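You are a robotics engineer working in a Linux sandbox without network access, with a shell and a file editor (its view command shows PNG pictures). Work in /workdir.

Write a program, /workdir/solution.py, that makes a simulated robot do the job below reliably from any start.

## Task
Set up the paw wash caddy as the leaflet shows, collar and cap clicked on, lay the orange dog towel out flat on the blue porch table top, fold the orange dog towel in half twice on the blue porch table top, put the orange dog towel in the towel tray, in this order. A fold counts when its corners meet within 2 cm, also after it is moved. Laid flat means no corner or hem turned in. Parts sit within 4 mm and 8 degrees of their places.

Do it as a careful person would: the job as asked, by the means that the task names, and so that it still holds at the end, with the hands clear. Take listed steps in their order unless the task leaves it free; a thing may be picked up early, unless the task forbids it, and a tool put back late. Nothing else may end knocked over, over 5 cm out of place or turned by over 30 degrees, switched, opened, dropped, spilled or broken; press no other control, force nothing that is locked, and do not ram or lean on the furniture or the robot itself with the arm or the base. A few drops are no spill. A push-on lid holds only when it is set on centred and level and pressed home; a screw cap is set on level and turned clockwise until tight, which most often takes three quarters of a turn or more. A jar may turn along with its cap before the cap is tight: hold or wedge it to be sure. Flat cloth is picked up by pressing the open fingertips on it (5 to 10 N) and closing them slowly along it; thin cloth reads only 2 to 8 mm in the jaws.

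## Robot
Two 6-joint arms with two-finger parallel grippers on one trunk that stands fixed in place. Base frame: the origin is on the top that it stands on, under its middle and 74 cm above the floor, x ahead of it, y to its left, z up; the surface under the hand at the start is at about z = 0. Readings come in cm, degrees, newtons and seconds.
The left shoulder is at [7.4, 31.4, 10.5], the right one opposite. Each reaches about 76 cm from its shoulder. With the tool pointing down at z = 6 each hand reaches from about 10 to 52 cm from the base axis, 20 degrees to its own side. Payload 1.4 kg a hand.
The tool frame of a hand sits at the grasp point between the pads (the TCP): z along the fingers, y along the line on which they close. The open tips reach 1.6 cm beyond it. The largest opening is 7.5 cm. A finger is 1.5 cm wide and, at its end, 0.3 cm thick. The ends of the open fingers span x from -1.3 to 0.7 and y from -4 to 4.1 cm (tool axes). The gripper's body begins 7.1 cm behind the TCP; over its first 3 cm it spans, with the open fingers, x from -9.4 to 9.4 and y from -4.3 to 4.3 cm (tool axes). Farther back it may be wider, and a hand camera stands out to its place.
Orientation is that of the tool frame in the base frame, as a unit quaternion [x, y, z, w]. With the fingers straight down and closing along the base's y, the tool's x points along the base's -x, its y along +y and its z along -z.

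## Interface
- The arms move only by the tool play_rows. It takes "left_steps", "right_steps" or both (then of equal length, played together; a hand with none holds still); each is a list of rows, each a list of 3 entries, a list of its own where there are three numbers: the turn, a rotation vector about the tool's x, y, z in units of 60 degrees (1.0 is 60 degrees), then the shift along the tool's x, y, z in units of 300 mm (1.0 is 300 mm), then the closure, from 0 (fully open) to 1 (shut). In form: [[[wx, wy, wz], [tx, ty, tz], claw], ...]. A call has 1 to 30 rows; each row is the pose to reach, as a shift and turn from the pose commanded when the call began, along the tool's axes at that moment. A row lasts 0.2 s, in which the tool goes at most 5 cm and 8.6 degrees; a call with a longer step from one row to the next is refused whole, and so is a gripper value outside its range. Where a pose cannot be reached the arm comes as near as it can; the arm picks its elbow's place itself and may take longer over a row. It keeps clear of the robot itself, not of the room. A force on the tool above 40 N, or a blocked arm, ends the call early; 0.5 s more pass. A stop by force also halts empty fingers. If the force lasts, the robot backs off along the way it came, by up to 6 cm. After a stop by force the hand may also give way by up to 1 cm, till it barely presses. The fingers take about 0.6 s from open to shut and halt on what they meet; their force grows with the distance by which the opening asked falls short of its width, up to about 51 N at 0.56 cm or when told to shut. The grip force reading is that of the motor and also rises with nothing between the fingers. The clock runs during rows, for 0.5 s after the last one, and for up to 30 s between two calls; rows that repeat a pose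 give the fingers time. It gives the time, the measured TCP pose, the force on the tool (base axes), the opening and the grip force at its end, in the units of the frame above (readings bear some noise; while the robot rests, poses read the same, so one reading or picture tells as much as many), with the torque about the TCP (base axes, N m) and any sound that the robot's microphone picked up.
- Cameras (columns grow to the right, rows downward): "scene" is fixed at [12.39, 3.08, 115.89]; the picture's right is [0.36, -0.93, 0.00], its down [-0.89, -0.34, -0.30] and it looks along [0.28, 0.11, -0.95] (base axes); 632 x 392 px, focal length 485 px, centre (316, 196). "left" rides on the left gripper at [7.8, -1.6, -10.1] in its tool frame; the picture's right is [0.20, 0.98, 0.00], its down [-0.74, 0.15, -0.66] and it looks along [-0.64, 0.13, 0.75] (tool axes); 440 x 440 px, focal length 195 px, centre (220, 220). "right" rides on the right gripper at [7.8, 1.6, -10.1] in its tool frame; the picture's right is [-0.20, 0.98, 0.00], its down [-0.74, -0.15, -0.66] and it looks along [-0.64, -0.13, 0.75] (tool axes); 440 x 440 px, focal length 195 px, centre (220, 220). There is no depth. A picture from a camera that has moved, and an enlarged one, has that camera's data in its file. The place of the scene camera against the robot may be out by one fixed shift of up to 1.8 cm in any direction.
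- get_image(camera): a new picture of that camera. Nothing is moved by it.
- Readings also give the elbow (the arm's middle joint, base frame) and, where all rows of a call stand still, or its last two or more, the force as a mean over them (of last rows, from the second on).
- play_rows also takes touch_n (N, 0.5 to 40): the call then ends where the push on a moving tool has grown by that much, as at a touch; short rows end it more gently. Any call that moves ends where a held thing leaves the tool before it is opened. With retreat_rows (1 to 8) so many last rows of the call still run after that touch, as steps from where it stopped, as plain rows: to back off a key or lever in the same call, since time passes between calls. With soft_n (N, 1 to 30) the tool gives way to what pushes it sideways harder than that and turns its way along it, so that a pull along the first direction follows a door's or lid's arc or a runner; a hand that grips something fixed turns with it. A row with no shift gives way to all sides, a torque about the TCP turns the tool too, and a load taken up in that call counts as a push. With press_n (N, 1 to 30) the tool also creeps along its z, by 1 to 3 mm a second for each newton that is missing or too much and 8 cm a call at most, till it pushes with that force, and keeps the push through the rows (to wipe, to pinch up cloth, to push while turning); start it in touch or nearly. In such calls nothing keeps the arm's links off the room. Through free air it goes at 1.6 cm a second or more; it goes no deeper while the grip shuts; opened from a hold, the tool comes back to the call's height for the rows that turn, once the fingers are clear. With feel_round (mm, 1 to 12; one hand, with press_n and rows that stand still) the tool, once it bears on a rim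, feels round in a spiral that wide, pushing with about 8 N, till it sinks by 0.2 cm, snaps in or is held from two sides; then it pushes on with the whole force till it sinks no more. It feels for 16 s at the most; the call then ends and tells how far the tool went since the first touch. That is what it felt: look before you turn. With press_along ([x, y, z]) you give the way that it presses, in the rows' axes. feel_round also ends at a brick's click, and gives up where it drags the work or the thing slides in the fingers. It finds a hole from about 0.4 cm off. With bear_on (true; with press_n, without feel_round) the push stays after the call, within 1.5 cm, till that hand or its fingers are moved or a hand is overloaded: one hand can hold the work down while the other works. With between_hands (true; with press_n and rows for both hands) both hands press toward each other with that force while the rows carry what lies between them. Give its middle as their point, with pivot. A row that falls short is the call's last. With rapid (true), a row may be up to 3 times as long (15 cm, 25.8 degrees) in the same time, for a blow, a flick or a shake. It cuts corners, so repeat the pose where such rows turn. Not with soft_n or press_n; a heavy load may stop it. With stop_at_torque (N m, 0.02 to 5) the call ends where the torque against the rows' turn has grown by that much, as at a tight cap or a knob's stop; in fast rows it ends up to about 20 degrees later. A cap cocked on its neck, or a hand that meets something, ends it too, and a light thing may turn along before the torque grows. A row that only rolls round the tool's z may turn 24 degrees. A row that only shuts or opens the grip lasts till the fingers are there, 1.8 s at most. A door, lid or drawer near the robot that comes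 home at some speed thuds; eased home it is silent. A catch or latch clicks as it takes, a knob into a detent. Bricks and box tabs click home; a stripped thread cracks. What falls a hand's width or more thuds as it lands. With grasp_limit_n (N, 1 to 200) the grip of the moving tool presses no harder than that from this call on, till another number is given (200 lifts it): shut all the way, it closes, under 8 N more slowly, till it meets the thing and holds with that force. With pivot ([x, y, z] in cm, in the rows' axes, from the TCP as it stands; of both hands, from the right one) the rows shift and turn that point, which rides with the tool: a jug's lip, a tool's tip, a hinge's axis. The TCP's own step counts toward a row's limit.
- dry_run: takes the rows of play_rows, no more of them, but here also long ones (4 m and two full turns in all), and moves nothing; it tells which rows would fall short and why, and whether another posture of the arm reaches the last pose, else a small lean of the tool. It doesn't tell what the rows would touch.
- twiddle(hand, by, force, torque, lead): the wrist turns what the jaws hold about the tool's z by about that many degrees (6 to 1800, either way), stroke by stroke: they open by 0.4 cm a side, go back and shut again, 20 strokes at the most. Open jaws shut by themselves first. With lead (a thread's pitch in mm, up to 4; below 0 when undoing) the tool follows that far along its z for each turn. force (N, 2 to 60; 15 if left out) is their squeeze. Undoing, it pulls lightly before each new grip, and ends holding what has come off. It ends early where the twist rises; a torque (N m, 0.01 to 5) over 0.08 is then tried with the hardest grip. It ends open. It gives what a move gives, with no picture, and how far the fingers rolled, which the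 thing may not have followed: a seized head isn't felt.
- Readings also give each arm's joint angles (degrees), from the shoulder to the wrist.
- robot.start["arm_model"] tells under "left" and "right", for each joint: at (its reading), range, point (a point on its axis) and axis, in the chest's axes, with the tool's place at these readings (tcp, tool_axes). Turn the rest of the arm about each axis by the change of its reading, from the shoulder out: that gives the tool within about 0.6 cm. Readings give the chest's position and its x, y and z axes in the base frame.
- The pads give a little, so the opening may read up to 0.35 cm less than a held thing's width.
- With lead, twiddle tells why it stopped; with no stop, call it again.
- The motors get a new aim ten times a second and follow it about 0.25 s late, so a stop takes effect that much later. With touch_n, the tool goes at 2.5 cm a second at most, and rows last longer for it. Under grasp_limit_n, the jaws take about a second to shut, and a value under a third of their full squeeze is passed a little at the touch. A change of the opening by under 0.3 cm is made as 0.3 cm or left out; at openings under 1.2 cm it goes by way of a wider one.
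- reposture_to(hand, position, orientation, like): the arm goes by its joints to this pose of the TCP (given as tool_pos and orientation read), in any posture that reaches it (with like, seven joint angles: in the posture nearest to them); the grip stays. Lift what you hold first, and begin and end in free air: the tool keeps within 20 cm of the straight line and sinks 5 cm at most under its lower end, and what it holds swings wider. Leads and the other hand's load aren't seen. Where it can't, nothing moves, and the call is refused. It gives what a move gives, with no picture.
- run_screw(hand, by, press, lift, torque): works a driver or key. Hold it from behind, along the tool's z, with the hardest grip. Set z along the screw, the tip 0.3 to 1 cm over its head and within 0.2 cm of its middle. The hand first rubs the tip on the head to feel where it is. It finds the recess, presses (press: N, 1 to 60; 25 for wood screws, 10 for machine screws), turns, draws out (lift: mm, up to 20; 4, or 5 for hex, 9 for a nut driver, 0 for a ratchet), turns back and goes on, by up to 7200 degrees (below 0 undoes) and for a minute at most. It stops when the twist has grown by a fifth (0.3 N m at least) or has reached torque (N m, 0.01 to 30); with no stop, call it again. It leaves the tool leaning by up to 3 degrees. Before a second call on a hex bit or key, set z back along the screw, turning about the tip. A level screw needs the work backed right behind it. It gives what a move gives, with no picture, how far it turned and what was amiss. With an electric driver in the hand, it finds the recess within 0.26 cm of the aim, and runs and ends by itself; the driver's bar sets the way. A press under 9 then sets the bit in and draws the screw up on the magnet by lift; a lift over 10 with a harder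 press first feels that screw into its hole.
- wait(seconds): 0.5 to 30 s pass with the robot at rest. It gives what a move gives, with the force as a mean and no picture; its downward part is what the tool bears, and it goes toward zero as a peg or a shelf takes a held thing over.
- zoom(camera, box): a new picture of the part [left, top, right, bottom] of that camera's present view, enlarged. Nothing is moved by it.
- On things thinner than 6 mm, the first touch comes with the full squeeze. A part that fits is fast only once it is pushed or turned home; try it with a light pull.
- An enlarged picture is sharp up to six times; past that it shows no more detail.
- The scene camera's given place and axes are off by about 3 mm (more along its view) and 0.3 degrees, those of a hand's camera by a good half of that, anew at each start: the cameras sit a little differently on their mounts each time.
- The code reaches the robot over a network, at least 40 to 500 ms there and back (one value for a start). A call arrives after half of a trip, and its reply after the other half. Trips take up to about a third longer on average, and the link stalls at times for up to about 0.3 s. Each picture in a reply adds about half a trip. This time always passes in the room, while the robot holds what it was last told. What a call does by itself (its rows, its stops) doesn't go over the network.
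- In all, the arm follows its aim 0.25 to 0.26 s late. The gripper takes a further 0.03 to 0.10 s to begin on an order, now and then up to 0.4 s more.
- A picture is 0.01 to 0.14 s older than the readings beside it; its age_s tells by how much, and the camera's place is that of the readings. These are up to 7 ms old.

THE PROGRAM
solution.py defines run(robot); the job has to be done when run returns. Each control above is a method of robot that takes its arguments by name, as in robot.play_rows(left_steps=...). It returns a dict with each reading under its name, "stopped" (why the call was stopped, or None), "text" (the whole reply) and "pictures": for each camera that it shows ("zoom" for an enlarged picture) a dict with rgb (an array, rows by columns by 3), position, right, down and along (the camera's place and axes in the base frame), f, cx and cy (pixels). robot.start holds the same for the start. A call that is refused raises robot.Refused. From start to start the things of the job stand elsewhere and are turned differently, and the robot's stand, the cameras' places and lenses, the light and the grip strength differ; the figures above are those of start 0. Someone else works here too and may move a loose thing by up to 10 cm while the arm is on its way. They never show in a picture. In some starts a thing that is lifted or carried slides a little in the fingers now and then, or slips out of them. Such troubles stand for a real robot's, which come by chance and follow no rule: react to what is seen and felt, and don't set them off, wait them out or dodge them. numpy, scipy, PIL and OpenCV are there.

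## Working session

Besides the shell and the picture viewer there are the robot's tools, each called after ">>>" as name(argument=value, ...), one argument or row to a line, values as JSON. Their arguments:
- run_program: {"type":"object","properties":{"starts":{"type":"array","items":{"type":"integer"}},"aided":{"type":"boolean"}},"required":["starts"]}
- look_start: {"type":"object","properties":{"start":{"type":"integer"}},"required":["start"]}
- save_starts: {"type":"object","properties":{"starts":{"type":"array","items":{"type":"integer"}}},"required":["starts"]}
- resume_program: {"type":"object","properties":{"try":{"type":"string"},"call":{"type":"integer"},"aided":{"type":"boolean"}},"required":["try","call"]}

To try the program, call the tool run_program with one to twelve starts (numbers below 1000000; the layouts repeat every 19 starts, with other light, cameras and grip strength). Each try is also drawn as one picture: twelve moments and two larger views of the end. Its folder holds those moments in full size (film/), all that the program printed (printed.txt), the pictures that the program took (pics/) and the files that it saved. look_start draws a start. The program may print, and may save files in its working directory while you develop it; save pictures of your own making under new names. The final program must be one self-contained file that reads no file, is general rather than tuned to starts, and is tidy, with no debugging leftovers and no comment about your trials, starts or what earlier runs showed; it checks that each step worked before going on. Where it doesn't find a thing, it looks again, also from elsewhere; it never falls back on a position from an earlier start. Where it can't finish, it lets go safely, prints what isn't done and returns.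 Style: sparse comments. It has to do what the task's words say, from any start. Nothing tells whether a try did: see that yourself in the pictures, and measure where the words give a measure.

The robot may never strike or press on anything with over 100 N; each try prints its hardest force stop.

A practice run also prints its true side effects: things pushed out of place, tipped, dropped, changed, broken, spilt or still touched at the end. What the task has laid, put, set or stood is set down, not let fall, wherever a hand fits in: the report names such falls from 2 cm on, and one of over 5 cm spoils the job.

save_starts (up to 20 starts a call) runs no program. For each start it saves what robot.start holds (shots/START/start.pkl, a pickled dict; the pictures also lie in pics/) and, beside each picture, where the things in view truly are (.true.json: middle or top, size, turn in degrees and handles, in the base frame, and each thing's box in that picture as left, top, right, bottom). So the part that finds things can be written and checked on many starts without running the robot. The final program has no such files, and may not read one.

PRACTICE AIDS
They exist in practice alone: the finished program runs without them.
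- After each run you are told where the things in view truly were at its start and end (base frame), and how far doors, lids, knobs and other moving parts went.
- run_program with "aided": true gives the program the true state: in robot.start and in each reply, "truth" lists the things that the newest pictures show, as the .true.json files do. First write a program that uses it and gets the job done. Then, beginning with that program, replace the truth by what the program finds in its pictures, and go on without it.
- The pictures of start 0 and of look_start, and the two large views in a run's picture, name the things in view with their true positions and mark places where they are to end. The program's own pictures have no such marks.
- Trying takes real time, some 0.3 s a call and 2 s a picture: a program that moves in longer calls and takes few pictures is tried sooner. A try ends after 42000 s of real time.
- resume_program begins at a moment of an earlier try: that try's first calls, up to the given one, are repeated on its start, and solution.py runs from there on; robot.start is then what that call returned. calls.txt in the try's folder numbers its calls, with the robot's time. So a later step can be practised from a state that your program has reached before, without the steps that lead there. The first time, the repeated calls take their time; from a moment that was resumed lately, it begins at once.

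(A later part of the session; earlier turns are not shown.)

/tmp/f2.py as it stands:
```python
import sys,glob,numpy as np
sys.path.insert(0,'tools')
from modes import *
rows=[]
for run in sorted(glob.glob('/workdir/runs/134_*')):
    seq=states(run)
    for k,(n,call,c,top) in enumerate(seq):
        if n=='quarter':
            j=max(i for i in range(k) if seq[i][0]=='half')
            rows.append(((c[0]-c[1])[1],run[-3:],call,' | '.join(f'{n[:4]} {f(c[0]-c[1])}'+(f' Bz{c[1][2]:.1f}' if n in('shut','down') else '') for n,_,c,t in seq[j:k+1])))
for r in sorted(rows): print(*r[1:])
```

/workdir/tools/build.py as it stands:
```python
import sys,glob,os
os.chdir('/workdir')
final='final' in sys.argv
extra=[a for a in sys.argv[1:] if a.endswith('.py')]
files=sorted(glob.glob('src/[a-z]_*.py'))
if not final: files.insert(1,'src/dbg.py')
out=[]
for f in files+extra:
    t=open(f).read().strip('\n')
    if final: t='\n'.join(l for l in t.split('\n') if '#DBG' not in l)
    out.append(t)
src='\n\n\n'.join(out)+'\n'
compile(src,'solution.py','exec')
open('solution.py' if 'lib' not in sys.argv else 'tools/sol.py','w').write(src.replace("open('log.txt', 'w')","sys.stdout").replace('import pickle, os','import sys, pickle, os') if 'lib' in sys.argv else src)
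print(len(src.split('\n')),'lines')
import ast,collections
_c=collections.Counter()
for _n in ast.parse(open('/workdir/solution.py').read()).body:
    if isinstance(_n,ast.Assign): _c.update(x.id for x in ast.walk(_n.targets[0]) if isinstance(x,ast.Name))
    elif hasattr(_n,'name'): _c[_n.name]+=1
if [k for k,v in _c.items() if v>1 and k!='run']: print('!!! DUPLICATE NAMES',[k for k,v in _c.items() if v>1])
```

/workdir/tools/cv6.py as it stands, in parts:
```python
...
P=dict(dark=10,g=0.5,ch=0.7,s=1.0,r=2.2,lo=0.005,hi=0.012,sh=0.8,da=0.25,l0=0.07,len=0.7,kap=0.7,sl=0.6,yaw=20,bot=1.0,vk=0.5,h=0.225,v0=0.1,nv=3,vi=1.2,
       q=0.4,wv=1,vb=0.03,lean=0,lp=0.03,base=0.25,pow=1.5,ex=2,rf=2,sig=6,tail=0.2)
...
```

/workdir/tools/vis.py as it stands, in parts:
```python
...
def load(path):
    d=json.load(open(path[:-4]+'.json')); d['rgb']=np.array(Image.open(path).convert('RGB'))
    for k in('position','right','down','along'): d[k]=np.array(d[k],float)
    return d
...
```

```bash
cd /workdir && cat src/dbg.py; cat tools/cv4.py | tail -30; ls /tmp; ls runs | tail -30; ls runs/143_start142 | head -80; df -h /workdir
```

```text
import pickle, os, json, time as _time
_LOG = open('log.txt', 'w')
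_STATE = {'n': 0, 'truth': {}, 't0': _time.time(), 'time': 0}
np.set_printoptions(suppress=True, linewidth=200, precision=2)


def dbg(*a):
    print(f"[{_STATE['n']} t={_STATE['time']:.0f} r={_time.time()-_STATE['t0']:.0f}]", *a, file=_LOG, flush=True)


def dbg_call(body, name, args, reply):
    _STATE['n'] += 1
    _STATE['time'] = reply.get('time', _STATE['time'])
    for t in reply.get('truth', []) or []:
        _STATE['truth'][t['name']] = t
    _STATE['reply'] = reply
    if 'left_moment' in reply:
        _STATE.setdefault('trace', []).append((_STATE['n'], name, [(a.aim.copy(), a.q.copy(), a.force.copy(), np.array(reply[a.side + '_moment']), a.opening) for a in body.arms]))
    known = ('stopped', 'text', 'time', 'truth', 'pictures', 'taken', 'chest position', 'chest axes')
    known += ('stops so far',)
    extra = {k: v for k, v in reply.items() if k not in known and not k.startswith(('left_', 'right_')) and 'joints allow' not in k and 'times; it has' not in k}
    if reply.get('stopped') or extra:
        dbg('   reply', name, reply.get('stopped'), extra)


def truth(name):
    for k, t in _STATE['truth'].items():
        if name in k:
            return t


def dbg_img(name, img):
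    cv2.imwrite(f"d{_STATE['n']:04d}_{name}.jpg", np.ascontiguousarray(img[..., ::-1]), [cv2.IMWRITE_JPEG_QUALITY, 88])


def dbg_save(name, obj):
    pickle.dump(obj, open(f"d{_STATE['n']:04d}_{name}.pkl", 'wb'))


def _register():
    import sys, types
    m = types.ModuleType('<run_path>')
    m.__dict__.update({k: v for k, v in globals().items() if isinstance(v, type)})
    m.__dict__.setdefault('Lab', Folder)
    sys.modules['<run_path>'] = m


def dbg_keep(w, name):
    _register()
    robot, w.robot = w.robot, None
    pickle.dump((w, _STATE['n'], _STATE['truth']), open(f"ck_{name}_{_STATE['n']}.pkl", 'wb'))
    w.robot = robot


def dbg_resume(robot, path, cls=None):
    _register()
    w, _STATE['n'], _STATE['truth'] = pickle.load(open('/workdir/runs/' + path, 'rb'))
    w.robot = robot
    if hasattr(w.survey, 'caddies'):
        w.survey.places = w.survey.__dict__.pop('caddies')
        w.marks, w.index = {'caddy': Caddy(w.filled), 'tray': Tray()}, {'caddy': len(w.survey.places) - 1}
    if cls:
        w.__class__ = cls
    return w


def dbg_part(name, view, items):
    im = np.ascontiguousarray(view.rgb).copy()
    for part, T in items:
        P = (part.edges if hasattr(part, 'edges') else part.outline)(apply(inv(T), view.eye))[0]
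        for u in view.project(apply(T, P)):
            cv2.circle(im, (int(round(u[0] * 4)), int(round(u[1] * 4))), 3, (255, 255, 0), -1, cv2.LINE_AA, 2)
    dbg_img(name, im)


def tilt(T):
    return np.degrees(turn_of(T[:3, :3]))[:2] if abs(T[2, 2]) < 0 else np.degrees(np.arcsin(T[:2, 2]))


def dbg_off(w, name, T):
    t, c = truth({'balm': 'balm stick'}.get(name, name)), truth('caddy')
    if t is None or c is None:
        return None
    return apply(inv(w.caddy), apply(T, PARTS[name].height / 2 * UP)) - (np.array(t['centre']) - np.array(c['centre']) * [1, 1, 0])


def dbg_towel(w, name='', box=None):
    v = w.look(None, box if box is not None else grid((18, 60), (-26, 22), 6, 2.0), 0)
    dbg_img('towel_' + name, v.rgb)
    t = truth('dog towel')
    if t:
        c = np.array(t['own_corners'])
        dbg('towel', name, c.tolist(), 'open', t['lies_open'], 'top', t['top_z'], 'sides', np.linalg.norm(c - np.roll(c, 1, 0), axis=1))
    return v


def dbg_corners():
    return np.array(truth('dog towel')['own_corners']) * [1, 1, 0] + [.35, .4, 0]


AREA = np.array([(x, y, 2.0) for x in range(22, 59, 6) for y in range(-26, 23, 6)])


def dbg_sheet(w, s, e):
    X = s.X[::2, ::2][int(26/.3):int(90/.3), int(3/.3):int(50/.3)]
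    im = np.ascontiguousarray(sample(e.view.rgb, e.view.project(X + 0.3 * UP)))
    px = lambda p: tuple(((p - X[0, 0])[:2] / .3).round().astype(int).tolist())
    for p, k in zip(s.rim[::3], s.sure[::3]):
        if not k:
            cv2.circle(im, px(p), 1, (0, 0, 255), -1)
    for p, a, pl in s.tips():
        cv2.circle(im, px(p), 3, (0, 255, 0), 1)
    dbg_img('sheet', im.transpose(1, 0, 2)[::-1, ::-1])
    t = truth('dog towel')
    if t:
        dbg('towel', np.array(t['own_corners']).tolist(), 'open', t['lies_open'], 'top', t['top_z'])


def dbg_auto(robot, cls):
    import glob
    best = []
    for f in glob.glob('/workdir/runs/*/ck_*.pkl'):
        n = f[:-4].split('_')[-1]
        try:
            times = dict(l.split()[:2] for l in open(os.path.dirname(f) + '/calls.txt') if l[0].isdigit())
            best.append((round(abs(float(times[n]) - robot.start['time']), 1), -os.path.getmtime(f), f))
        except Exception:
            pass
    d, _, f = min(best)
    w = dbg_resume(robot, f[len('/workdir/runs/'):], cls)
    _STATE['from'] = os.path.basename(f).split('_')[1]
    dbg('resumed', f[len('/workdir/runs/'):], d)
    return w


def dbg_state(w, name, pic=True):
    if pic:
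        dbg_img('towel_' + name, w.look(None, grid((20, 54), (-46, 38), 6, 2.0) if name.startswith('tray') else grid((20, 46), (-24, 36), 6, 2.0), 0).rgb)
    t = truth('dog towel')
    if t:
        c = np.array(t['own_corners'])
        dbg('TOWEL', name, c.tolist(), 'top', t['top_z'])
        if name[:4] in ('half', 'quar', 'tray'):
            d = c[:, :2]
            dbg('   A-B', d[0] - d[1], 'D-C', d[3] - d[2], *(('B-C', d[1] - d[2], 'A-D', d[0] - d[3], 'max', np.linalg.norm(d[:, None] - d, axis=2).max().round(2)) if name[:4] != 'half' else ()))


def dbg_corner(view, sheet, seen, z, arm):
    im = np.ascontiguousarray(view.rgb).copy()
    for u in view.project(sheet.rim[sheet.sure][::2] + z * UP):
        cv2.circle(im, (int(u[0]), int(u[1])), 1, (255, 255, 0), -1)
    if seen is not None:
        u = view.project(seen + z * UP)
        cv2.circle(im, (int(u[0]), int(u[1])), 6, (0, 255, 0), 1)
    dbg_img('corner_' + (arm.side if arm else 'scene'), im)


def dbg_stack(w, name):
    if truth('dog towel'):
        c, arm = dbg_corners().mean(0), w.right
        try:
            w.look_down_on(arm, c)
            v = w.look(arm, c + UP, 6)
            dbg_img('stack_' + name, v.rgb)
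            dbg_save('stack_' + name, (v.rgb, v.T, v.f, v.c, np.array(truth('dog towel')['own_corners'])))
        except Failed as why:
            dbg('no stack view', why)
            S=vals.mean(0)*alive; j=S.argmax(); found.append(X[cand[j]]); score.append(S[j])
            vals=vals*ramp(np.linalg.norm(U-U[:,j,None],axis=2),r+2,r+6)
            alive&=np.linalg.norm(X[cand]-X[cand[j]],axis=1)>0.42
        F=np.array(found[:n])
        for i,(v,m) in enumerate(zip(views,maps)):
            m=cv2.GaussianBlur(cv2.dilate(m,disk(1)),(0,0),1.5)
            g=sample(m,v.project(F)[:,None]+D).sum(0)*np.exp(-(D**2).sum(1)/2/Q['sig']**2)
            sh[i]=D[g.argmax()]
    return np.array(found),np.array(score)**(1/Q['pow']),sh
Q=dict(base=0.25,pow=1.5,rs=(6,3,2),sig=12)
def align(F,K):
    best=(9e9,None)
    for f in F:
        for k in K:
            o=f-k
            if np.linalg.norm(o)<1.4:
                e=np.minimum(np.linalg.norm(F[:,None]-o-K,axis=2).min(0),0.4).sum()+0.05*np.linalg.norm(o)
                if e<best[0]: best=(e,o)
    return np.zeros(3) if best[1] is None else best[1]
def one(d,P=P,Q=Q):
    c=d['c']; vs=[facing(v,c,d['inward']) for v in d['V']]; R=[response(v,c,d['inward'],P) for v in vs]
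    return vote(vs,R,c,len(d['K']),Q)
def show(d,res):
    F,s,sh=res; K=d['K']; n=len(K); o=align(F,K); dist=np.linalg.norm(F[:,None]-o-K,axis=2)
    est=np.linalg.norm(F[:n,None,:2]-F[:n,:2],axis=2).max()
    return '%-10s %s true %.2f est %.2f | '%(d['kind'],d['name'],d['max'],est)+' '.join('%s%.2f'%('0123'[r.argmin()]+':' if r.min()<0.4 else 'x:',q) for r,q in zip(dist,s))+'  off %s shift %.1f nv %d'%(o.round(1),np.abs(sh).mean(),len(sh))
if __name__=='__main__':
    D=sum((load(k) for k in sys.argv[1:]),[])
    with mp.Pool() as p: res=p.map(one,D)
    for d,r in zip(D,res): print(show(d,r))
P.pkl
a.py
b.py
bash_jobs.1000
bash_tool_5d981183-f5b4-4a6f-a2d5-ab069c0d7821
c.py
cv7.log
d.py
dry.pkl
dry2.pkl
e.py
e1.py
e2.py
e3.py
e4.py
exp.py
exp042.py
f.py
f2.py
g.py
g1.py
g2.py
ik1.py
ik2.py
lib.py
line_io_timeout_responses
main.py
mc.py
mk.sh
p.py
par.py
pinch.npy
pinch2.npy
pm.py
queue.txt
sh.pkl
sh2
sheets
sm.py
src_ctx10
src_ctx13
src_ctx14
src_ctx15
src_ctx17
src_ctx5
src_ctx8
src_ctx9
t.py
t1.py
t10.py
t11.py
t12.py
t13.py
t14.py
t15.py
t16.py
t17.py
t18.py
t19.py
t2.py
t20.py
t3.py
t4.py
t5.py
t6.py
t7.py
t8.py
t9.py
true.py
136_start213
137_start124
137_start129
137_start132
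137_start133
137_start134
137_start135
137_start136
137_start137
137_start138
137_start139
137_start140
137_start141
138_start134
139_start134
140_start134
141_start134
142_start134
143_start142
143_start143
143_start144
143_start145
143_start146
143_start147
143_start148
143_start149
143_start150
143_start151
143_start152
143_start153
calls.txt
ck_both_293.pkl
ck_flat_527.pkl
ck_flat_762.pkl
ck_half_560.pkl
ck_half_796.pkl
ck_quarter_585.pkl
ck_quarter_821.pkl
ck_spread_299.pkl
ck_spread_317.pkl
ck_spread_333.pkl
ck_spread_353.pkl
ck_spread_369.pkl
ck_spread_385.pkl
ck_spread_401.pkl
ck_spread_417.pkl
ck_spread_444.pkl
ck_spread_460.pkl
ck_spread_483.pkl
ck_spread_503.pkl
ck_spread_653.pkl
ck_spread_668.pkl
ck_spread_684.pkl
ck_spread_700.pkl
ck_spread_730.pkl
ck_spread_746.pkl
ck_spread_888.pkl
ck_spread_908.pkl
ck_tray_625.pkl
ck_tray_860.pkl
d0006_mark.jpg
d0008_mark.jpg
d0010_mark.jpg
d0012_mark.jpg
d0014_mark.jpg
d0016_mark.jpg
d0018_mark.jpg
d0020_mark.jpg
d0022_mark.jpg
d0024_mark.jpg
d0026_mark.jpg
d0028_mark.jpg
d0047_see_washer.jpg
d0053_see_washer.jpg
d0055_gripped_washer.jpg
d0057_held_washer.jpg
d0059_held_washer.jpg
d0060_caddy.jpg
d0062_held_washer.jpg
d0063_caddy.jpg
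d0067_held_washer.jpg
d0069_held_washer.jpg
d0072_seated_washer.jpg
d0074_see_liner.jpg
d0080_see_liner.jpg
d0082_gripped_liner.jpg
d0084_held_liner.jpg
d0086_held_liner.jpg
d0087_base.jpg
d0089_held_liner.jpg
d0090_base.jpg
d0092_held_liner.jpg
d0093_base.jpg
d0097_held_liner.jpg
d0099_held_liner.jpg
d0102_seated_liner.jpg
d0104_see_collar.jpg
d0110_see_collar.jpg
d0112_see_collar.jpg
d0114_gripped_collar.jpg
d0116_held_collar.jpg
d0118_held_collar.jpg
d0119_base.jpg
d0121_held_collar.jpg
d0122_base.jpg
d0124_held_collar.jpg
d0125_base.jpg
d0127_held_collar.jpg
d0128_base.jpg
d0132_held_collar.jpg
Filesystem      Size  Used Avail Use% Mounted on
/dev/vda        252G  8.6G   73G  11% /
```

```bash
cd /workdir && cat /tmp/cv7.log; python3 -c "
import pickle; print(pickle.load(open('/tmp/P.pkl','rb')))"; python3 tools/build.py lib; time python3 tools/cv6.py tray quarter half_left half_right; cat tools/cv7.py
```

```text
(np.float64(159.2757196772327), np.float64(0.3583670361997713), 180, np.int64(41))
lean 0.4 [156.68   0.42 180.    38.  ]
kap 0.9 [159.56   0.35 180.    41.  ]
kap 1.1 [159.75   0.35 180.    41.  ]
kap 1.3 [159.92   0.34 180.    41.  ]
kap 1.5 [160.07   0.34 180.    41.  ]
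kap 1.7 [159.72   0.33 180.    40.  ]
q 0.65 [159.97   0.34 180.    41.  ]
q 0.15 [159.62   0.33 180.    40.  ]
pow 2.1 [158.83   0.36 180.    40.  ]
pow 0.9 [159.35   0.31 180.    40.  ]
base 0.32 [160.5    0.28 180.    41.  ]
base 0.39 [160.8    0.22 180.    40.  ]
base 0.46 [160.     0.17 180.    39.  ]
wv 1.5 [162.33   0.23 180.    42.  ]
wv 2.0 [163.02   0.23 180.    42.  ]
wv 2.5 [163.3    0.24 180.    42.  ]
wv 3.0 [163.48   0.24 180.    43.  ]
wv 3.5 [163.62   0.24 180.    43.  ]
len 0.9 [163.29   0.24 180.    42.  ]
len 0.5 [163.83   0.24 180.    42.  ]
len 0.3 [163.6    0.24 180.    44.  ]
vk 0.8 [164.44   0.23 180.    42.  ]
vk 1.1 [164.84   0.22 180.    43.  ]
vk 1.4 [165.09   0.22 180.    43.  ]
vk 1.7 [165.24   0.21 180.    43.  ]
vk 2.0 [165.34   0.21 180.    43.  ]
bot 1.5 [166.14   0.21 180.    44.  ]
bot 2.0 [166.5    0.21 180.    44.  ]
bot 2.5 [166.63   0.21 180.    44.  ]
lo 0.008 [166.5    0.21 180.    44.  ]
lo 0.002 [166.58   0.21 180.    44.  ]
hi 0.019 [166.7    0.21 180.    44.  ]
hi 0.026 [166.67   0.21 180.    44.  ]
s 1.2 [164.85   0.2  180.    41.  ]
s 0.8 [167.47   0.22 180.    43.  ]
s 0.6 [166.82   0.22 180.    44.  ]
sh 0.9 [167.44   0.23 180.    42.  ]
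sh 0.7 [167.7    0.21 180.    44.  ]
sh 0.6 [167.74   0.2  180.    45.  ]
da 0.32 [167.75   0.22 180.    45.  ]
{'dark': 10, 'g': 0.5, 'ch': 0.7, 's': 0.8, 'r': 2.2, 'lo': 0.005, 'hi': 0.019, 'sh': 0.7, 'da': 0.25, 'l0': 0.07, 'len': 0.5, 'kap': 1.5, 'sl': 0.6, 'yaw': 20, 'bot': 2.0, 'vk': 1.7, 'h': 0.225, 'v0': 0.1, 'nv': 3, 'vi': 1.2, 'q': 0.4, 'wv': 3.0, 'vb': 0.03, 'lean': 0, 'lp': 0.03, 'base': 0.39, 'pow': 1.5, 'ex': 2, 'rf': 2, 'sig': 6, 'tail': 0.2}
2781 lines
tray       134/0742 true 2.55 est 2.55 | 0:0.47 3:0.46 1:0.39 2:0.28 x:0.13 x:0.12  off [-0.3  0.3  0.1] shift 1.6 nv 10 6.0
tray       142/0644 true 2.83 est 2.84 | 1:0.45 3:0.41 2:0.36 0:0.17 x:0.15 x:0.11  off [-0.1 -0.4  0.2] shift 1.7 nv 9 5.0
tray       142/0879 true 3.34 est 3.28 | 2:0.50 3:0.48 1:0.28 0:0.15 x:0.14 x:0.13  off [ 0.  -0.3  0.2] shift 2.1 nv 9 7.0
tray       144/0751 true 1.97 est 1.97 | 2:0.50 0:0.47 3:0.46 1:0.27 x:0.13 0:0.10  off [-0.7 -0.2  0.3] shift 2.4 nv 10 7.0
tray       145/0499 true 1.89 est 1.75 | 1:0.48 3:0.45 2:0.41 x:0.11 x:0.09 x:0.09  off [ 0.2 -0.4  0.4] shift 2.9 nv 10 10.0
tray       145/0739 true 1.63 est 1.49 | 3:0.36 2:0.33 0:0.32 1:0.25 x:0.15 x:0.12  off [ 0.2 -0.6  0.5] shift 2.4 nv 10 8.0
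tray       147/0584 true 2.47 est 2.38 | 3:0.53 2:0.42 0:0.42 1:0.35 x:0.13 x:0.11  off [ 0.7 -0.1  0.3] shift 1.9 nv 10 5.0
tray       148/0580 true 2.43 est 1.98 | 2:0.40 3:0.36 1:0.25 x:0.07 x:0.07 x:0.06  off [0.7 0.4 0. ] shift 2.5 nv 10 8.0
tray       148/0783 true 2.24 est 2.37 | 3:0.51 2:0.42 1:0.29 0:0.18 x:0.13 x:0.12  off [0.9 0.4 0. ] shift 2.5 nv 10 7.0
tray       148/0962 true 1.68 est 1.66 | 2:0.50 3:0.50 1:0.32 0:0.21 x:0.09 x:0.09  off [ 0.8  0.4 -0.1] shift 2.6 nv 10 7.0
tray       149/0620 true 2.12 est 2.12 | 3:0.46 1:0.45 2:0.41 0:0.39 x:0.12 x:0.12  off [ 0.1 -0.8  0.1] shift 1.6 nv 9 8.0
tray       149/0814 true 2.37 est 2.33 | 3:0.44 1:0.43 2:0.35 0:0.20 x:0.14 x:0.10  off [ 0.3 -0.8  0.1] shift 1.8 nv 9 4.0
tray       149/1052 true 3.06 est 3.00 | 1:0.47 3:0.46 0:0.42 2:0.34 x:0.12 x:0.10  off [ 0.2 -0.7  0.1] shift 1.5 nv 9 4.0
tray       150/0857 true 5.39 est 3.11 | 1:0.49 0:0.43 x:0.15 x:0.14 x:0.12 x:0.11  off [-0.3  0.1 -0.2] shift 2.7 nv 9 10.0
tray       151/0531 true 4.59 est 2.93 | 1:0.53 3:0.42 2:0.27 x:0.15 x:0.11 x:0.10  off [-0.2 -0.8  0.1] shift 2.6 nv 10 8.0
tray       151/0766 true 1.98 est 1.86 | 1:0.43 2:0.41 0:0.40 3:0.37 x:0.16 x:0.12  off [-0.1 -0.8  0. ] shift 2.6 nv 9 9.0
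tray       152/0769 true 2.64 est 2.51 | 0:0.46 1:0.41 2:0.40 3:0.33 x:0.16 x:0.11  off [ 0.9 -0.6  0.2] shift 2.9 nv 9 7.0
tray       153/0588 true 2.51 est 2.51 | 2:0.48 1:0.43 3:0.36 0:0.24 x:0.13 x:0.12  off [-0.   0.1  0. ] shift 1.8 nv 10 6.0
tray       153/0782 true 0.81 est 0.85 | 3:0.45 2:0.38 0:0.36 1:0.34 x:0.13 x:0.12  off [-0.  -0.  -0.1] shift 2.5 nv 10 7.0
quarter    134/0694 true 1.89 est 1.84 | 0:0.50 3:0.47 2:0.40 1:0.34 x:0.14 x:0.11  off [-0.4  0.4  0.1] shift 1.3 nv 6 3.0
quarter    142/0598 true 2.80 est 2.70 | 3:0.52 1:0.40 0:0.39 2:0.22 x:0.16 x:0.12  off [ 0.  -0.4  0.2] shift 2.2 nv 6 4.0
quarter    142/0832 true 3.13 est 3.22 | 1:0.48 3:0.41 2:0.28 0:0.14 x:0.13 x:0.12  off [ 0.3 -0.4  0.2] shift 2.2 nv 5 6.0
quarter    144/0703 true 1.41 est 1.82 | 0:0.48 3:0.47 2:0.43 x:0.10 x:0.09 x:0.08  off [-0.5 -0.1  0.2] shift 3.0 nv 6 5.0
quarter    145/0451 true 1.56 est 1.27 | 1:0.42 2:0.32 0:0.29 3:0.15 x:0.11 x:0.10  off [ 0.1 -0.3  0.5] shift 2.7 nv 5 5.0
quarter    145/0691 true 1.17 est 1.26 | 0:0.41 1:0.40 2:0.37 3:0.32 x:0.13 x:0.09  off [ 0.1 -0.3  0.4] shift 3.2 nv 6 8.0
quarter    147/0535 true 1.84 est 1.73 | 3:0.52 2:0.47 0:0.31 1:0.27 x:0.20 x:0.16  off [ 0.7 -0.   0.3] shift 2.5 nv 5 8.0
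quarter    147/0981 true 3.35 est 3.35 | 0:0.42 2:0.42 3:0.38 1:0.28 x:0.10 x:0.08  off [0.7 0.3 0. ] shift 2.4 nv 5 5.0
quarter    148/0532 true 1.06 est 0.99 | 3:0.50 0:0.37 2:0.35 1:0.24 x:0.13 x:0.07  off [ 0.8  0.2 -0.1] shift 2.6 nv 6 5.0
quarter    148/0735 true 1.49 est 1.56 | 3:0.53 0:0.46 1:0.41 2:0.31 x:0.16 x:0.14  off [ 0.8  0.6 -0.2] shift 2.6 nv 5 5.0
quarter    148/0914 true 1.60 est 1.70 | 3:0.50 2:0.50 0:0.28 1:0.19 x:0.16 x:0.09  off [ 0.8  0.6 -0.3] shift 3.2 nv 5 12.0
quarter    149/0574 true 2.06 est 2.06 | 3:0.50 1:0.40 0:0.39 2:0.33 x:0.15 x:0.15  off [-0.1 -0.6  0. ] shift 0.8 nv 5 3.0
quarter    149/0768 true 2.73 est 2.73 | 1:0.45 0:0.45 2:0.41 3:0.39 x:0.14 3:0.12  off [-0.1 -0.8  0.3] shift 1.9 nv 5 4.0
quarter    149/1006 true 2.37 est 2.37 | 3:0.47 2:0.42 0:0.37 1:0.22 x:0.19 x:0.14  off [-0.  -0.5  0. ] shift 1.4 nv 5 4.0
quarter    150/0558 true 3.74 est 3.80 | 3:0.49 1:0.46 2:0.36 0:0.19 x:0.14 x:0.14  off [-0.6  0.1 -0.2] shift 1.8 nv 6 6.0
quarter    150/0811 true 3.03 est 3.11 | 1:0.42 2:0.38 0:0.32 3:0.31 x:0.14 x:0.13  off [-0.6 -0.  -0.1] shift 2.1 nv 6 5.0
quarter    151/0482 true 1.93 est 2.28 | 1:0.47 2:0.46 3:0.45 x:0.15 x:0.13 x:0.09  off [ 0.4 -0.6  0. ] shift 4.8 nv 4 21.0
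quarter    151/0719 true 1.61 est 1.53 | 0:0.41 2:0.38 3:0.35 1:0.31 x:0.17 x:0.11  off [ 0.1 -0.4 -0.2] shift 3.6 nv 5 13.0
quarter    152/0478 true 2.56 est 2.78 | 3:0.49 0:0.42 2:0.41 1:0.28 x:0.15 x:0.15  off [ 0.7  0.  -0.6] shift 5.0 nv 4 9.0
quarter    152/0722 true 1.75 est 1.62 | 3:0.52 0:0.52 2:0.47 1:0.38 x:0.14 x:0.10  off [ 0.2 -0.9 -0.2] shift 10.1 nv 4 28.0
quarter    153/0540 true 1.43 est 1.46 | 2:0.44 1:0.33 3:0.31 0:0.29 x:0.16 x:0.15  off [-0.3  0.1  0. ] shift 1.4 nv 6 6.0
quarter    153/0734 true 1.00 est 1.00 | 3:0.49 1:0.49 0:0.45 2:0.45 x:0.12 1:0.11  off [-0.2 -0.1  0. ] shift 2.9 nv 7 8.0
half_left  134/0639 true 1.40 est 1.32 | 0:0.55 1:0.39 x:0.10 x:0.08  off [-0.2  0.5  0. ] shift 2.0 nv 6 4.0
half_left  143/0757 true 1.13 est 0.99 | 0:0.53 1:0.29 0:0.16 x:0.11  off [-0.6  0.8  0.3] shift 1.6 nv 6 3.0
half_left  145/0398 true 1.90 est 2.00 | 1:0.47 0:0.41 x:0.11 x:0.11  off [-0.1 -0.1  0. ] shift 1.3 nv 6 3.0
half_left  147/0482 true 1.20 est 1.10 | 0:0.52 1:0.43 x:0.13 1:0.12  off [0.8 0.2 0.2] shift 2.4 nv 4 4.0
half_left  147/0928 true 2.48 est 2.34 | 0:0.50 1:0.44 0:0.11 x:0.08  off [0.8 0.4 0.1] shift 2.0 nv 5 5.0
half_left  148/0682 true 1.40 est 1.51 | 0:0.45 1:0.37 x:0.09 x:0.08  off [ 0.4  0.6 -0.2] shift 2.3 nv 5 5.0
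half_left  150/0503 true 1.64 est 1.72 | 0:0.51 1:0.28 x:0.20 x:0.12  off [-0.9  0.6 -0.2] shift 1.9 nv 5 7.0
half_left  151/0431 true 2.48 est 2.41 | x:0.52 x:0.51 0:0.09 1:0.08  off [-0.2 -0.9 -0.2] shift 5.5 nv 5 17.0
half_left  151/0666 true 1.70 est 1.71 | 1:0.51 0:0.47 x:0.15 x:0.12  off [-0.2 -0.6  0.2] shift 1.6 nv 5 6.0
half_left  152/0429 true 2.55 est 2.76 | x:0.54 1:0.46 x:0.10 0:0.09  off [ 0.8 -0.6 -0.4] shift 0.7 nv 3 2.0
half_left  153/0485 true 1.12 est 1.02 | 0:0.56 1:0.42 1:0.14 x:0.10  off [-0.   0.4  0.2] shift 1.9 nv 5 4.0
half_right 134/0655 true 0.45 est 0.51 | 0:0.46 1:0.46 x:0.11 x:0.08  off [-0.5  0.4  0.1] shift 2.6 nv 7 7.0
half_right 143/0773 true 0.30 est 0.30 | 0:0.41 1:0.40 x:0.13 x:0.07  off [-0.2  0.6 -0.1] shift 2.2 nv 7 5.0
half_right 145/0414 true 0.22 est 0.45 | 1:0.23 x:0.18 x:0.12 x:0.06  off [-0.  -0.3  0. ] shift 5.3 nv 7 20.0
half_right 147/0498 true 0.10 est 0.22 | 1:0.42 0:0.16 x:0.06 x:0.05  off [ 0.6 -0.1  0.1] shift 2.7 nv 7 7.0
half_right 147/0944 true 0.41 est 0.41 | 0:0.41 1:0.33 x:0.10 x:0.07  off [ 0.5 -0.1  0.3] shift 3.9 nv 7 12.0
half_right 148/0698 true 0.22 est 0.22 | 0:0.47 1:0.30 x:0.09 x:0.08  off [0.7 0.6 0. ] shift 3.6 nv 7 10.0
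half_right 150/0519 true 0.28 est 0.22 | 0:0.47 1:0.35 x:0.08 x:0.07  off [-0.6  0.3 -0.3] shift 2.6 nv 7 9.0
half_right 151/0447 true 0.92 est 0.92 | 1:0.51 0:0.17 x:0.06 x:0.05  off [-0.1 -0.8 -0.1] shift 3.5 nv 7 8.0
half_right 151/0682 true 0.36 est 0.28 | 1:0.34 0:0.12 1:0.05 x:0.05  off [-0.2 -0.7 -0.2] shift 13.6 nv 7 36.0
half_right 152/0443 true 0.64 est 0.50 | 1:0.40 0:0.16 x:0.13 x:0.09  off [ 0.5 -0.9  0. ] shift 2.7 nv 6 7.0
half_right 153/0501 true 0.50 est 0.50 | 1:0.48 0:0.19 x:0.13 x:0.08  off [-0.1 -0.   0.1] shift 2.5 nv 7 6.0
import sys; sys.path.insert(0,'/workdir/tools')
from cv6 import *
import cv6
D=data('tray','quarter','half_left'); R0=pickle.load(open('/tmp/sh.pkl','rb'))
D=[d for d in D if d['name'] not in('150/0857','143/0757')]
def job(a):
    i,P=a; d=D[i]; F0,_,sh=R0[d['name']]; o=align(F0,d['K'])
    F,s,_=one((d,P,sh)); dist=np.linalg.norm(F[:,None]-o-d['K'],axis=2)
    t=np.zeros(len(d['K'])); f=[]
    for r,q in zip(dist,s):
        k=r.argmin()
        if r[k]<0.45 and t[k]==0: t[k]=q
        else: f.append((q,np.linalg.norm(F[len(f)+(t>0).sum(),:2]-(d['K']+o)[:,:2],axis=1).min()))
    return t,max(q for q,_ in f)
sig=lambda x:1/(1+np.exp(-x))
def score(pool,P):
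    res=pool.map(job,[(i,P) for i in range(len(D))]); T=np.concatenate([t for t,_ in res]); Fa=np.array([f for _,f in res]); sc=np.median(T)
    rank=sum(sig((t-f)/sc/0.06).sum() for t,f in res)
    thr=max((sig((T/sc-th)/0.05).sum()-1.5*sig((Fa/sc-th)/0.05).sum(),th*sc) for th in np.arange(0.2,0.9,0.01))
    return (rank+thr[0])/2,thr[1],len(T),sum((t>f).all() for t,f in res)
steps=dict(lean=.4,kap=.2,q=.25,pow=.6,base=.07,wv=.5,len=.2,vk=.3,bot=.5,lo=.003,hi=.007,s=.2,sh=.1,da=.07,sl=.2,dark=5,g=.4,ch=.4,ex=2,nv=1,v0=.1,vb=.03,rf=1,h=.02,r=.6,yaw=8,l0=.05,vi=.7,lp=.03)
with mp.Pool() as pool:
    best=score(pool,P); print(best,flush=True)
    for rnd in range(2):
        for k,st in steps.items():
            for sgn in (1,-1):
                moved=False
                while True:
                    Q=dict(P); Q[k]=round(P[k]+sgn*st,4)
                    if Q[k]<0 or Q[k]==0 and k in('q','rf','hi','len','s','dark','pow'): break
                    s=score(pool,Q); print(k,Q[k],np.round(s,2),flush=True)
                    if s[0]>best[0]+0.15: best=s; P.update(Q); moved=True; pickle.dump(P,open('/tmp/P.pkl','wb'))
                    else: break
                if moved: break
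        print('PASS',best,P,flush=True)
real	0m39.287s
user	1m11.162s
sys	0m1.087s
```

```bash
cd /workdir && cp /tmp/P.pkl tools/P.pkl; cat tools/cyc.py; python3 tools/cyc.py '14[23]*' | cut -c1-230; cat tools/f2.py
```

```text
"""cyc.py RUNGLOB: one line per fold cycle"""
import sys,re,glob,ast,numpy as np
np.set_printoptions(suppress=True,precision=1,floatmode='fixed',linewidth=250,sign='+')
def mx(c): return np.linalg.norm(c[:,None,:2]-c[:,:2],axis=2).max()
def cycles(pat):
  out=[]
  for R in sorted(glob.glob('/workdir/runs/'+pat+'*')):
    cur=None; lifts=0; combs=0; t0=0; P0={}
    for l in open(R+'/log.txt'):
        h=re.match(r'\[(\d+) t=(\d+) r=(\d+)\]',l)
        if not h: continue
        if 'PARAMS0' in l: lifts=combs=0; t0=int(h[3]); P0=ast.literal_eval(l.split('PARAMS0')[1].strip())
        if re.search(r'\] towel \[',l): lifts+=1
        if '] comb' in l: combs+=1
        m=re.search(r'TOWEL (\w+) (\[\[.*\]\]) top (\S+)',l)
        if m:
            c=np.array(ast.literal_eval(m.group(2))); st=m.group(1)
            if st=='flat':
                order=[int(np.argmax((c-c.mean(0))[:,:2]@d)) for d in ([-1,1],[1,1],[1,-1],[-1,-1])]
                cur=dict(run=R,call=int(h[1]),P=P0,lifts=lifts-1,combs=combs,secs=int(h[3])-t0,grips=[]); out.append(cur)
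            if cur is not None: cur[st]=c[order]; cur[st+'_call']=int(h[1]); cur[st+'_top']=float(m[3])
        m=re.search(r'\] grip (.*)',l)
        if m and cur is not None and lifts==cur['lifts']+1+('half' in cur)+('quarter' in cur): cur['grips'].append(m[1])
  return out
if __name__=='__main__':
  for o in cycles(sys.argv[1]):
    s='%s %4d L%2d c%d %4ds'%(o['run'][-3:],o['call'],o['lifts'],o['combs'],o['secs'])
    if 'half' in o:
        H=o['half'][:,:2]; s+=' H %.1f %s%s'%(max(np.linalg.norm(H[0]-H[1]),np.linalg.norm(H[3]-H[2])),H[0]-H[1],H[3]-H[2])
    if 'quarter' in o:
        Q=o['quarter'][:,:2]; s+=' Q %.1f %s%s%s t%.1f'%(mx(Q),*(Q[[0,1,3]]-Q[2]),o['quarter_top'])
    if 'tray' in o:
        T=o['tray'][:,:2]@np.array([[0,1],[-1,0]]); s+=' T %.1f %s%s%s g%s'%(mx(T),*(T[[0,1,3]]-T[2]),o['grips'][-1])
    print(s)
134  588 L 4 c2  507s H 1.4 [-0.1 -1.4][-0.4 +0.2] Q 1.9 [-0.9 -0.3][+0.1 +1.3][-0.5 +0.3] t6.0 T 2.5 [-0.7 -0.5][+1.0 +1.4][-0.6 -0.3] g0.87
142  527 L12 c9 2219s H 2.1 [+1.3 -1.7][+0.1 +0.3] Q 2.8 [-0.7 -0.3][-2.6 +0.3][+0.2 +0.2] t3.4 T 2.8 [-1.2 -1.2][-2.6 -0.6][+0.2 -1.0] g0.83
142  762 L 6 c0 1115s H 2.7 [+2.5 -0.9][+1.0 -0.3] Q 3.1 [+0.4 -1.9][-2.0 -0.6][+1.1 -0.2] t4.8 T 3.3 [+0.3 -1.4][-1.5 -1.4][+1.1 +0.7] g0.83
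143  707 L21 c3 3562s H 1.1 [+0.8 -0.8][+0.0 +0.3] Q 1.9 [-1.1 -1.0][-1.7 -0.5][+0.0 +0.3] t3.7
144  631 L16 c12 3137s H 1.8 [+0.1 -1.8][-0.7 +0.9] Q 1.4 [+0.4 +0.0][+0.2 +1.4][+0.0 +0.5] t3.4 T 2.0 [-1.0 -0.7][+0.0 +1.0][-0.8 +0.2] g0.9
145  351 L 2 c0  409s H 1.9 [+0.1 -1.9][+0.1 -0.2] Q 1.6 [+0.3 -0.2][-0.8 +0.9][+0.3 -0.1] t3.6 T 1.9 [+0.1 -1.6][-1.0 -0.1][+0.6 -1.1] g0.47 0.38
145  619 L 6 c0 1272s H 1.2 [-0.1 -1.2][+0.0 -0.2] Q 1.2 [-1.0 -0.5][-0.6 +0.6][-0.1 -0.2] t3.5 T 1.6 [-0.5 -0.9][+0.7 +0.2][+0.6 -0.2] g0.89
147  440 L 5 c3 1037s H 1.2 [+0.1 -1.2][+0.0 +0.1] Q 1.8 [-0.5 -0.7][-1.8 +0.4][+0.0 +0.1] t4.0 T 2.5 [-1.3 -0.8][-2.4 -0.6][-0.5 -0.2] g0.48 0.42
147  883 L16 c6 2797s H 2.5 [+1.6 -1.9][-0.4 -0.1] Q 3.4 [-2.0 -0.5][-3.3 +0.6][-0.4 -0.1] t3.2
148  460 L 5 c2 1010s H 1.5 [+0.1 -1.5][+0.3 +0.1] Q 1.1 [+0.5 -0.3][+0.8 +0.7][+0.4 +0.0] t4.0 T 2.4 [+1.7 -1.0][+2.4 +0.4][+1.0 -1.0] g0.86
148  638 L 3 c0  527s H 1.4 [+0.1 -1.4][-0.1 +0.2] Q 1.5 [-0.7 -0.1][-1.1 +1.0][-0.1 +0.2] t3.5 T 2.2 [-1.0 -2.0][-0.9 -0.7][+0.1 -1.0] g0.9
148  844 L 3 c0  504s H 1.7 [+0.1 -1.7][+0.3 -0.4] Q 1.6 [+0.9 -0.5][+0.9 +1.1][+0.5 -0.2] t3.8 T 1.7 [+0.3 -1.2][+0.8 +0.4][+0.0 -1.0] g0.83
149  504 L 8 c1 1378s H 2.0 [+0.0 -2.0][-0.2 +0.1] Q 2.1 [-2.0 -0.5][-2.0 +0.1][-0.2 +0.1] t3.4 T 2.1 [-1.9 -0.5][-1.9 -0.1][+0.1 +0.2] g0.99
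149  699 L 4 c1  742s H 1.5 [+0.1 -1.5][-0.4 +0.2] Q 2.7 [-1.9 -0.7][-2.7 +0.4][-0.3 +0.1] t3.0 T 2.4 [-1.5 -1.3][-2.1 +0.1][+0.0 -1.0] g0.92
149  936 L 6 c1 1119s H 1.2 [-0.6 -1.0][-0.2 -0.4] Q 2.4 [-0.6 -1.0][+0.5 +1.1][-0.1 -0.3] t5.2 T 3.1 [-1.9 -1.2][+0.0 +1.2][-0.9 -1.0] g0.88
150  459 L 2 c0  298s H 1.6 [+1.3 -1.0][+0.2 +0.2] Q 3.7 [-2.0 -2.2][-3.1 -1.7][+0.0 +0.4] t3.6
150  740 L10 c6 1850s H 2.0 [+1.5 -1.3][-0.1 +0.1] Q 3.0 [-2.1 -1.4][-3.0 +0.4][+0.0 +0.1] t2.9 T 5.4 [-5.0 -0.9][-5.3 +1.0][-0.9 -0.4] g0.85
151  386 L 4 c0  640s H 2.5 [+1.9 -1.6][+0.9 -0.2] Q 1.9 [+1.8 +0.7][+0.1 +1.2][+0.7 -0.4] t3.8 T 4.6 [-0.6 -2.9][-1.2 -1.4][-1.6 -4.3] g0.87
151  622 L 4 c1  981s H 1.7 [-0.1 -1.7][+0.2 +0.3] Q 1.6 [+0.1 +0.4][+0.8 +1.4][+0.1 +0.3] t3.8 T 2.0 [-1.4 -0.5][+0.1 +0.8][-1.0 -0.7] g0.87
152  387 L 3 c0  495s H 2.5 [+1.8 -1.8][-0.5 -0.4] Q 2.6 [+1.6 +1.3][-0.4 +0.9][-0.4 -0.3] t4.4
152  654 L 8 c0 1669s H 1.6 [-0.1 -1.6][-0.6 +0.7] Q 1.7 [+0.0 +0.8][+0.7 +1.6][-0.5 +0.6] t3.6 T 2.6 [+1.0 +1.0][+2.1 +1.4][-0.3 +0.3] g0.97
153  440 L 7 c0 1147s H 1.1 [+0.2 -1.1][+0.4 -0.3] Q 1.4 [+0.1 -0.4][+0.4 +1.0][+0.3 -0.4] t4.0 T 2.5 [-0.7 -1.2][+0.5 +1.0][-0.1 -1.4] g0.86
153  658 L 3 c1  677s H 1.8 [-0.3 -1.8][+0.2 -0.2] Q 1.0 [+0.0 +0.9][+0.0 +0.7][+0.0 -0.1] t4.0 T 0.8 [+0.1 +0.4][+0.4 +0.7][+0.1 +0.1] g0.5 0.49
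"""f2.py RUNGLOB: one line per second fold"""
import sys,re,glob,ast,numpy as np
np.set_printoptions(suppress=True,precision=1,floatmode='fixed',linewidth=250,sign='+')
num=lambda s:np.array(re.findall(r'-?\d+\.?\d*(?:e-?\d+)?',s),float)
def folds(pat):
  out=[]
  for R in sorted(glob.glob('/workdir/runs/'+pat+'*')):
    order=[0,1,2,3]; cur=None; P={}
    for l in open(R+'/log.txt'):
        if 'PARAMS ' in l: P=ast.literal_eval(l.split('PARAMS')[1].strip())
        m=re.search(r'\[(\d+) .*TOWEL (\w+) (\[\[.*\]\])',l)
        if m:
            c=np.array(ast.literal_eval(m.group(3))); st=m.group(2)
            if st=='flat': order=[int(np.argmax((c-c.mean(0))[:,:2]@d)) for d in ([-1,1],[1,1],[1,-1],[-1,-1])]; cur=None
            if st=='half': cur=dict(run=R,call=int(m[1]),P=P,corners=[])
            if cur is not None:
                cur[st]=c[order]
                if st=='quarter': cur['callq']=int(m[1]); out.append(cur); cur=None
        if cur is not None:
            m=re.search(r'\] (holds|shut|grip|a |folded\?|release tilt|placed)(.*)',l)
            if m: cur['_'+m[1].strip()]=num(m[2])
            m=re.search(r'\] corner (\w+) (\[.*?\]) (\[.*?\]|None) tip (.*)',l)
            if m: cur['corners'].append((m[1],num(m[2])+(num(m[3]) if m[3]!='None' else np.nan),num(m[4])))
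  return out
def mx(c): return np.linalg.norm(c[:,None,:2]-c[:,:2],axis=2).max()
if __name__=='__main__':
  for o in sorted(folds(sys.argv[1]),key=lambda o:o['quarter'][1,0]-o['quarter'][2,0]):
    H,S,G,D,Q=(o[k][:,:2] for k in('half','shut','drag','down','quarter')); cs=o['corners']
    print(o['run'][-3:],o['call'],'b%.1f a%.1f g%.2f'%(o['_holds'][1],o['_holds'][0],o['_grip'][0]),'HAB',H[0]-H[1],'s0-B',cs[0][1]-H[1],'ends-C',*[c[1]-G[2] for c in cs[-3:]],'Cmv',Q[2]-G[2],'down B',D[1]-D[2],'A',D[0]-D[2],'Q B',Q[1]-Q[2],'A',Q[0]-Q[2],'%.1f'%mx(Q))
```

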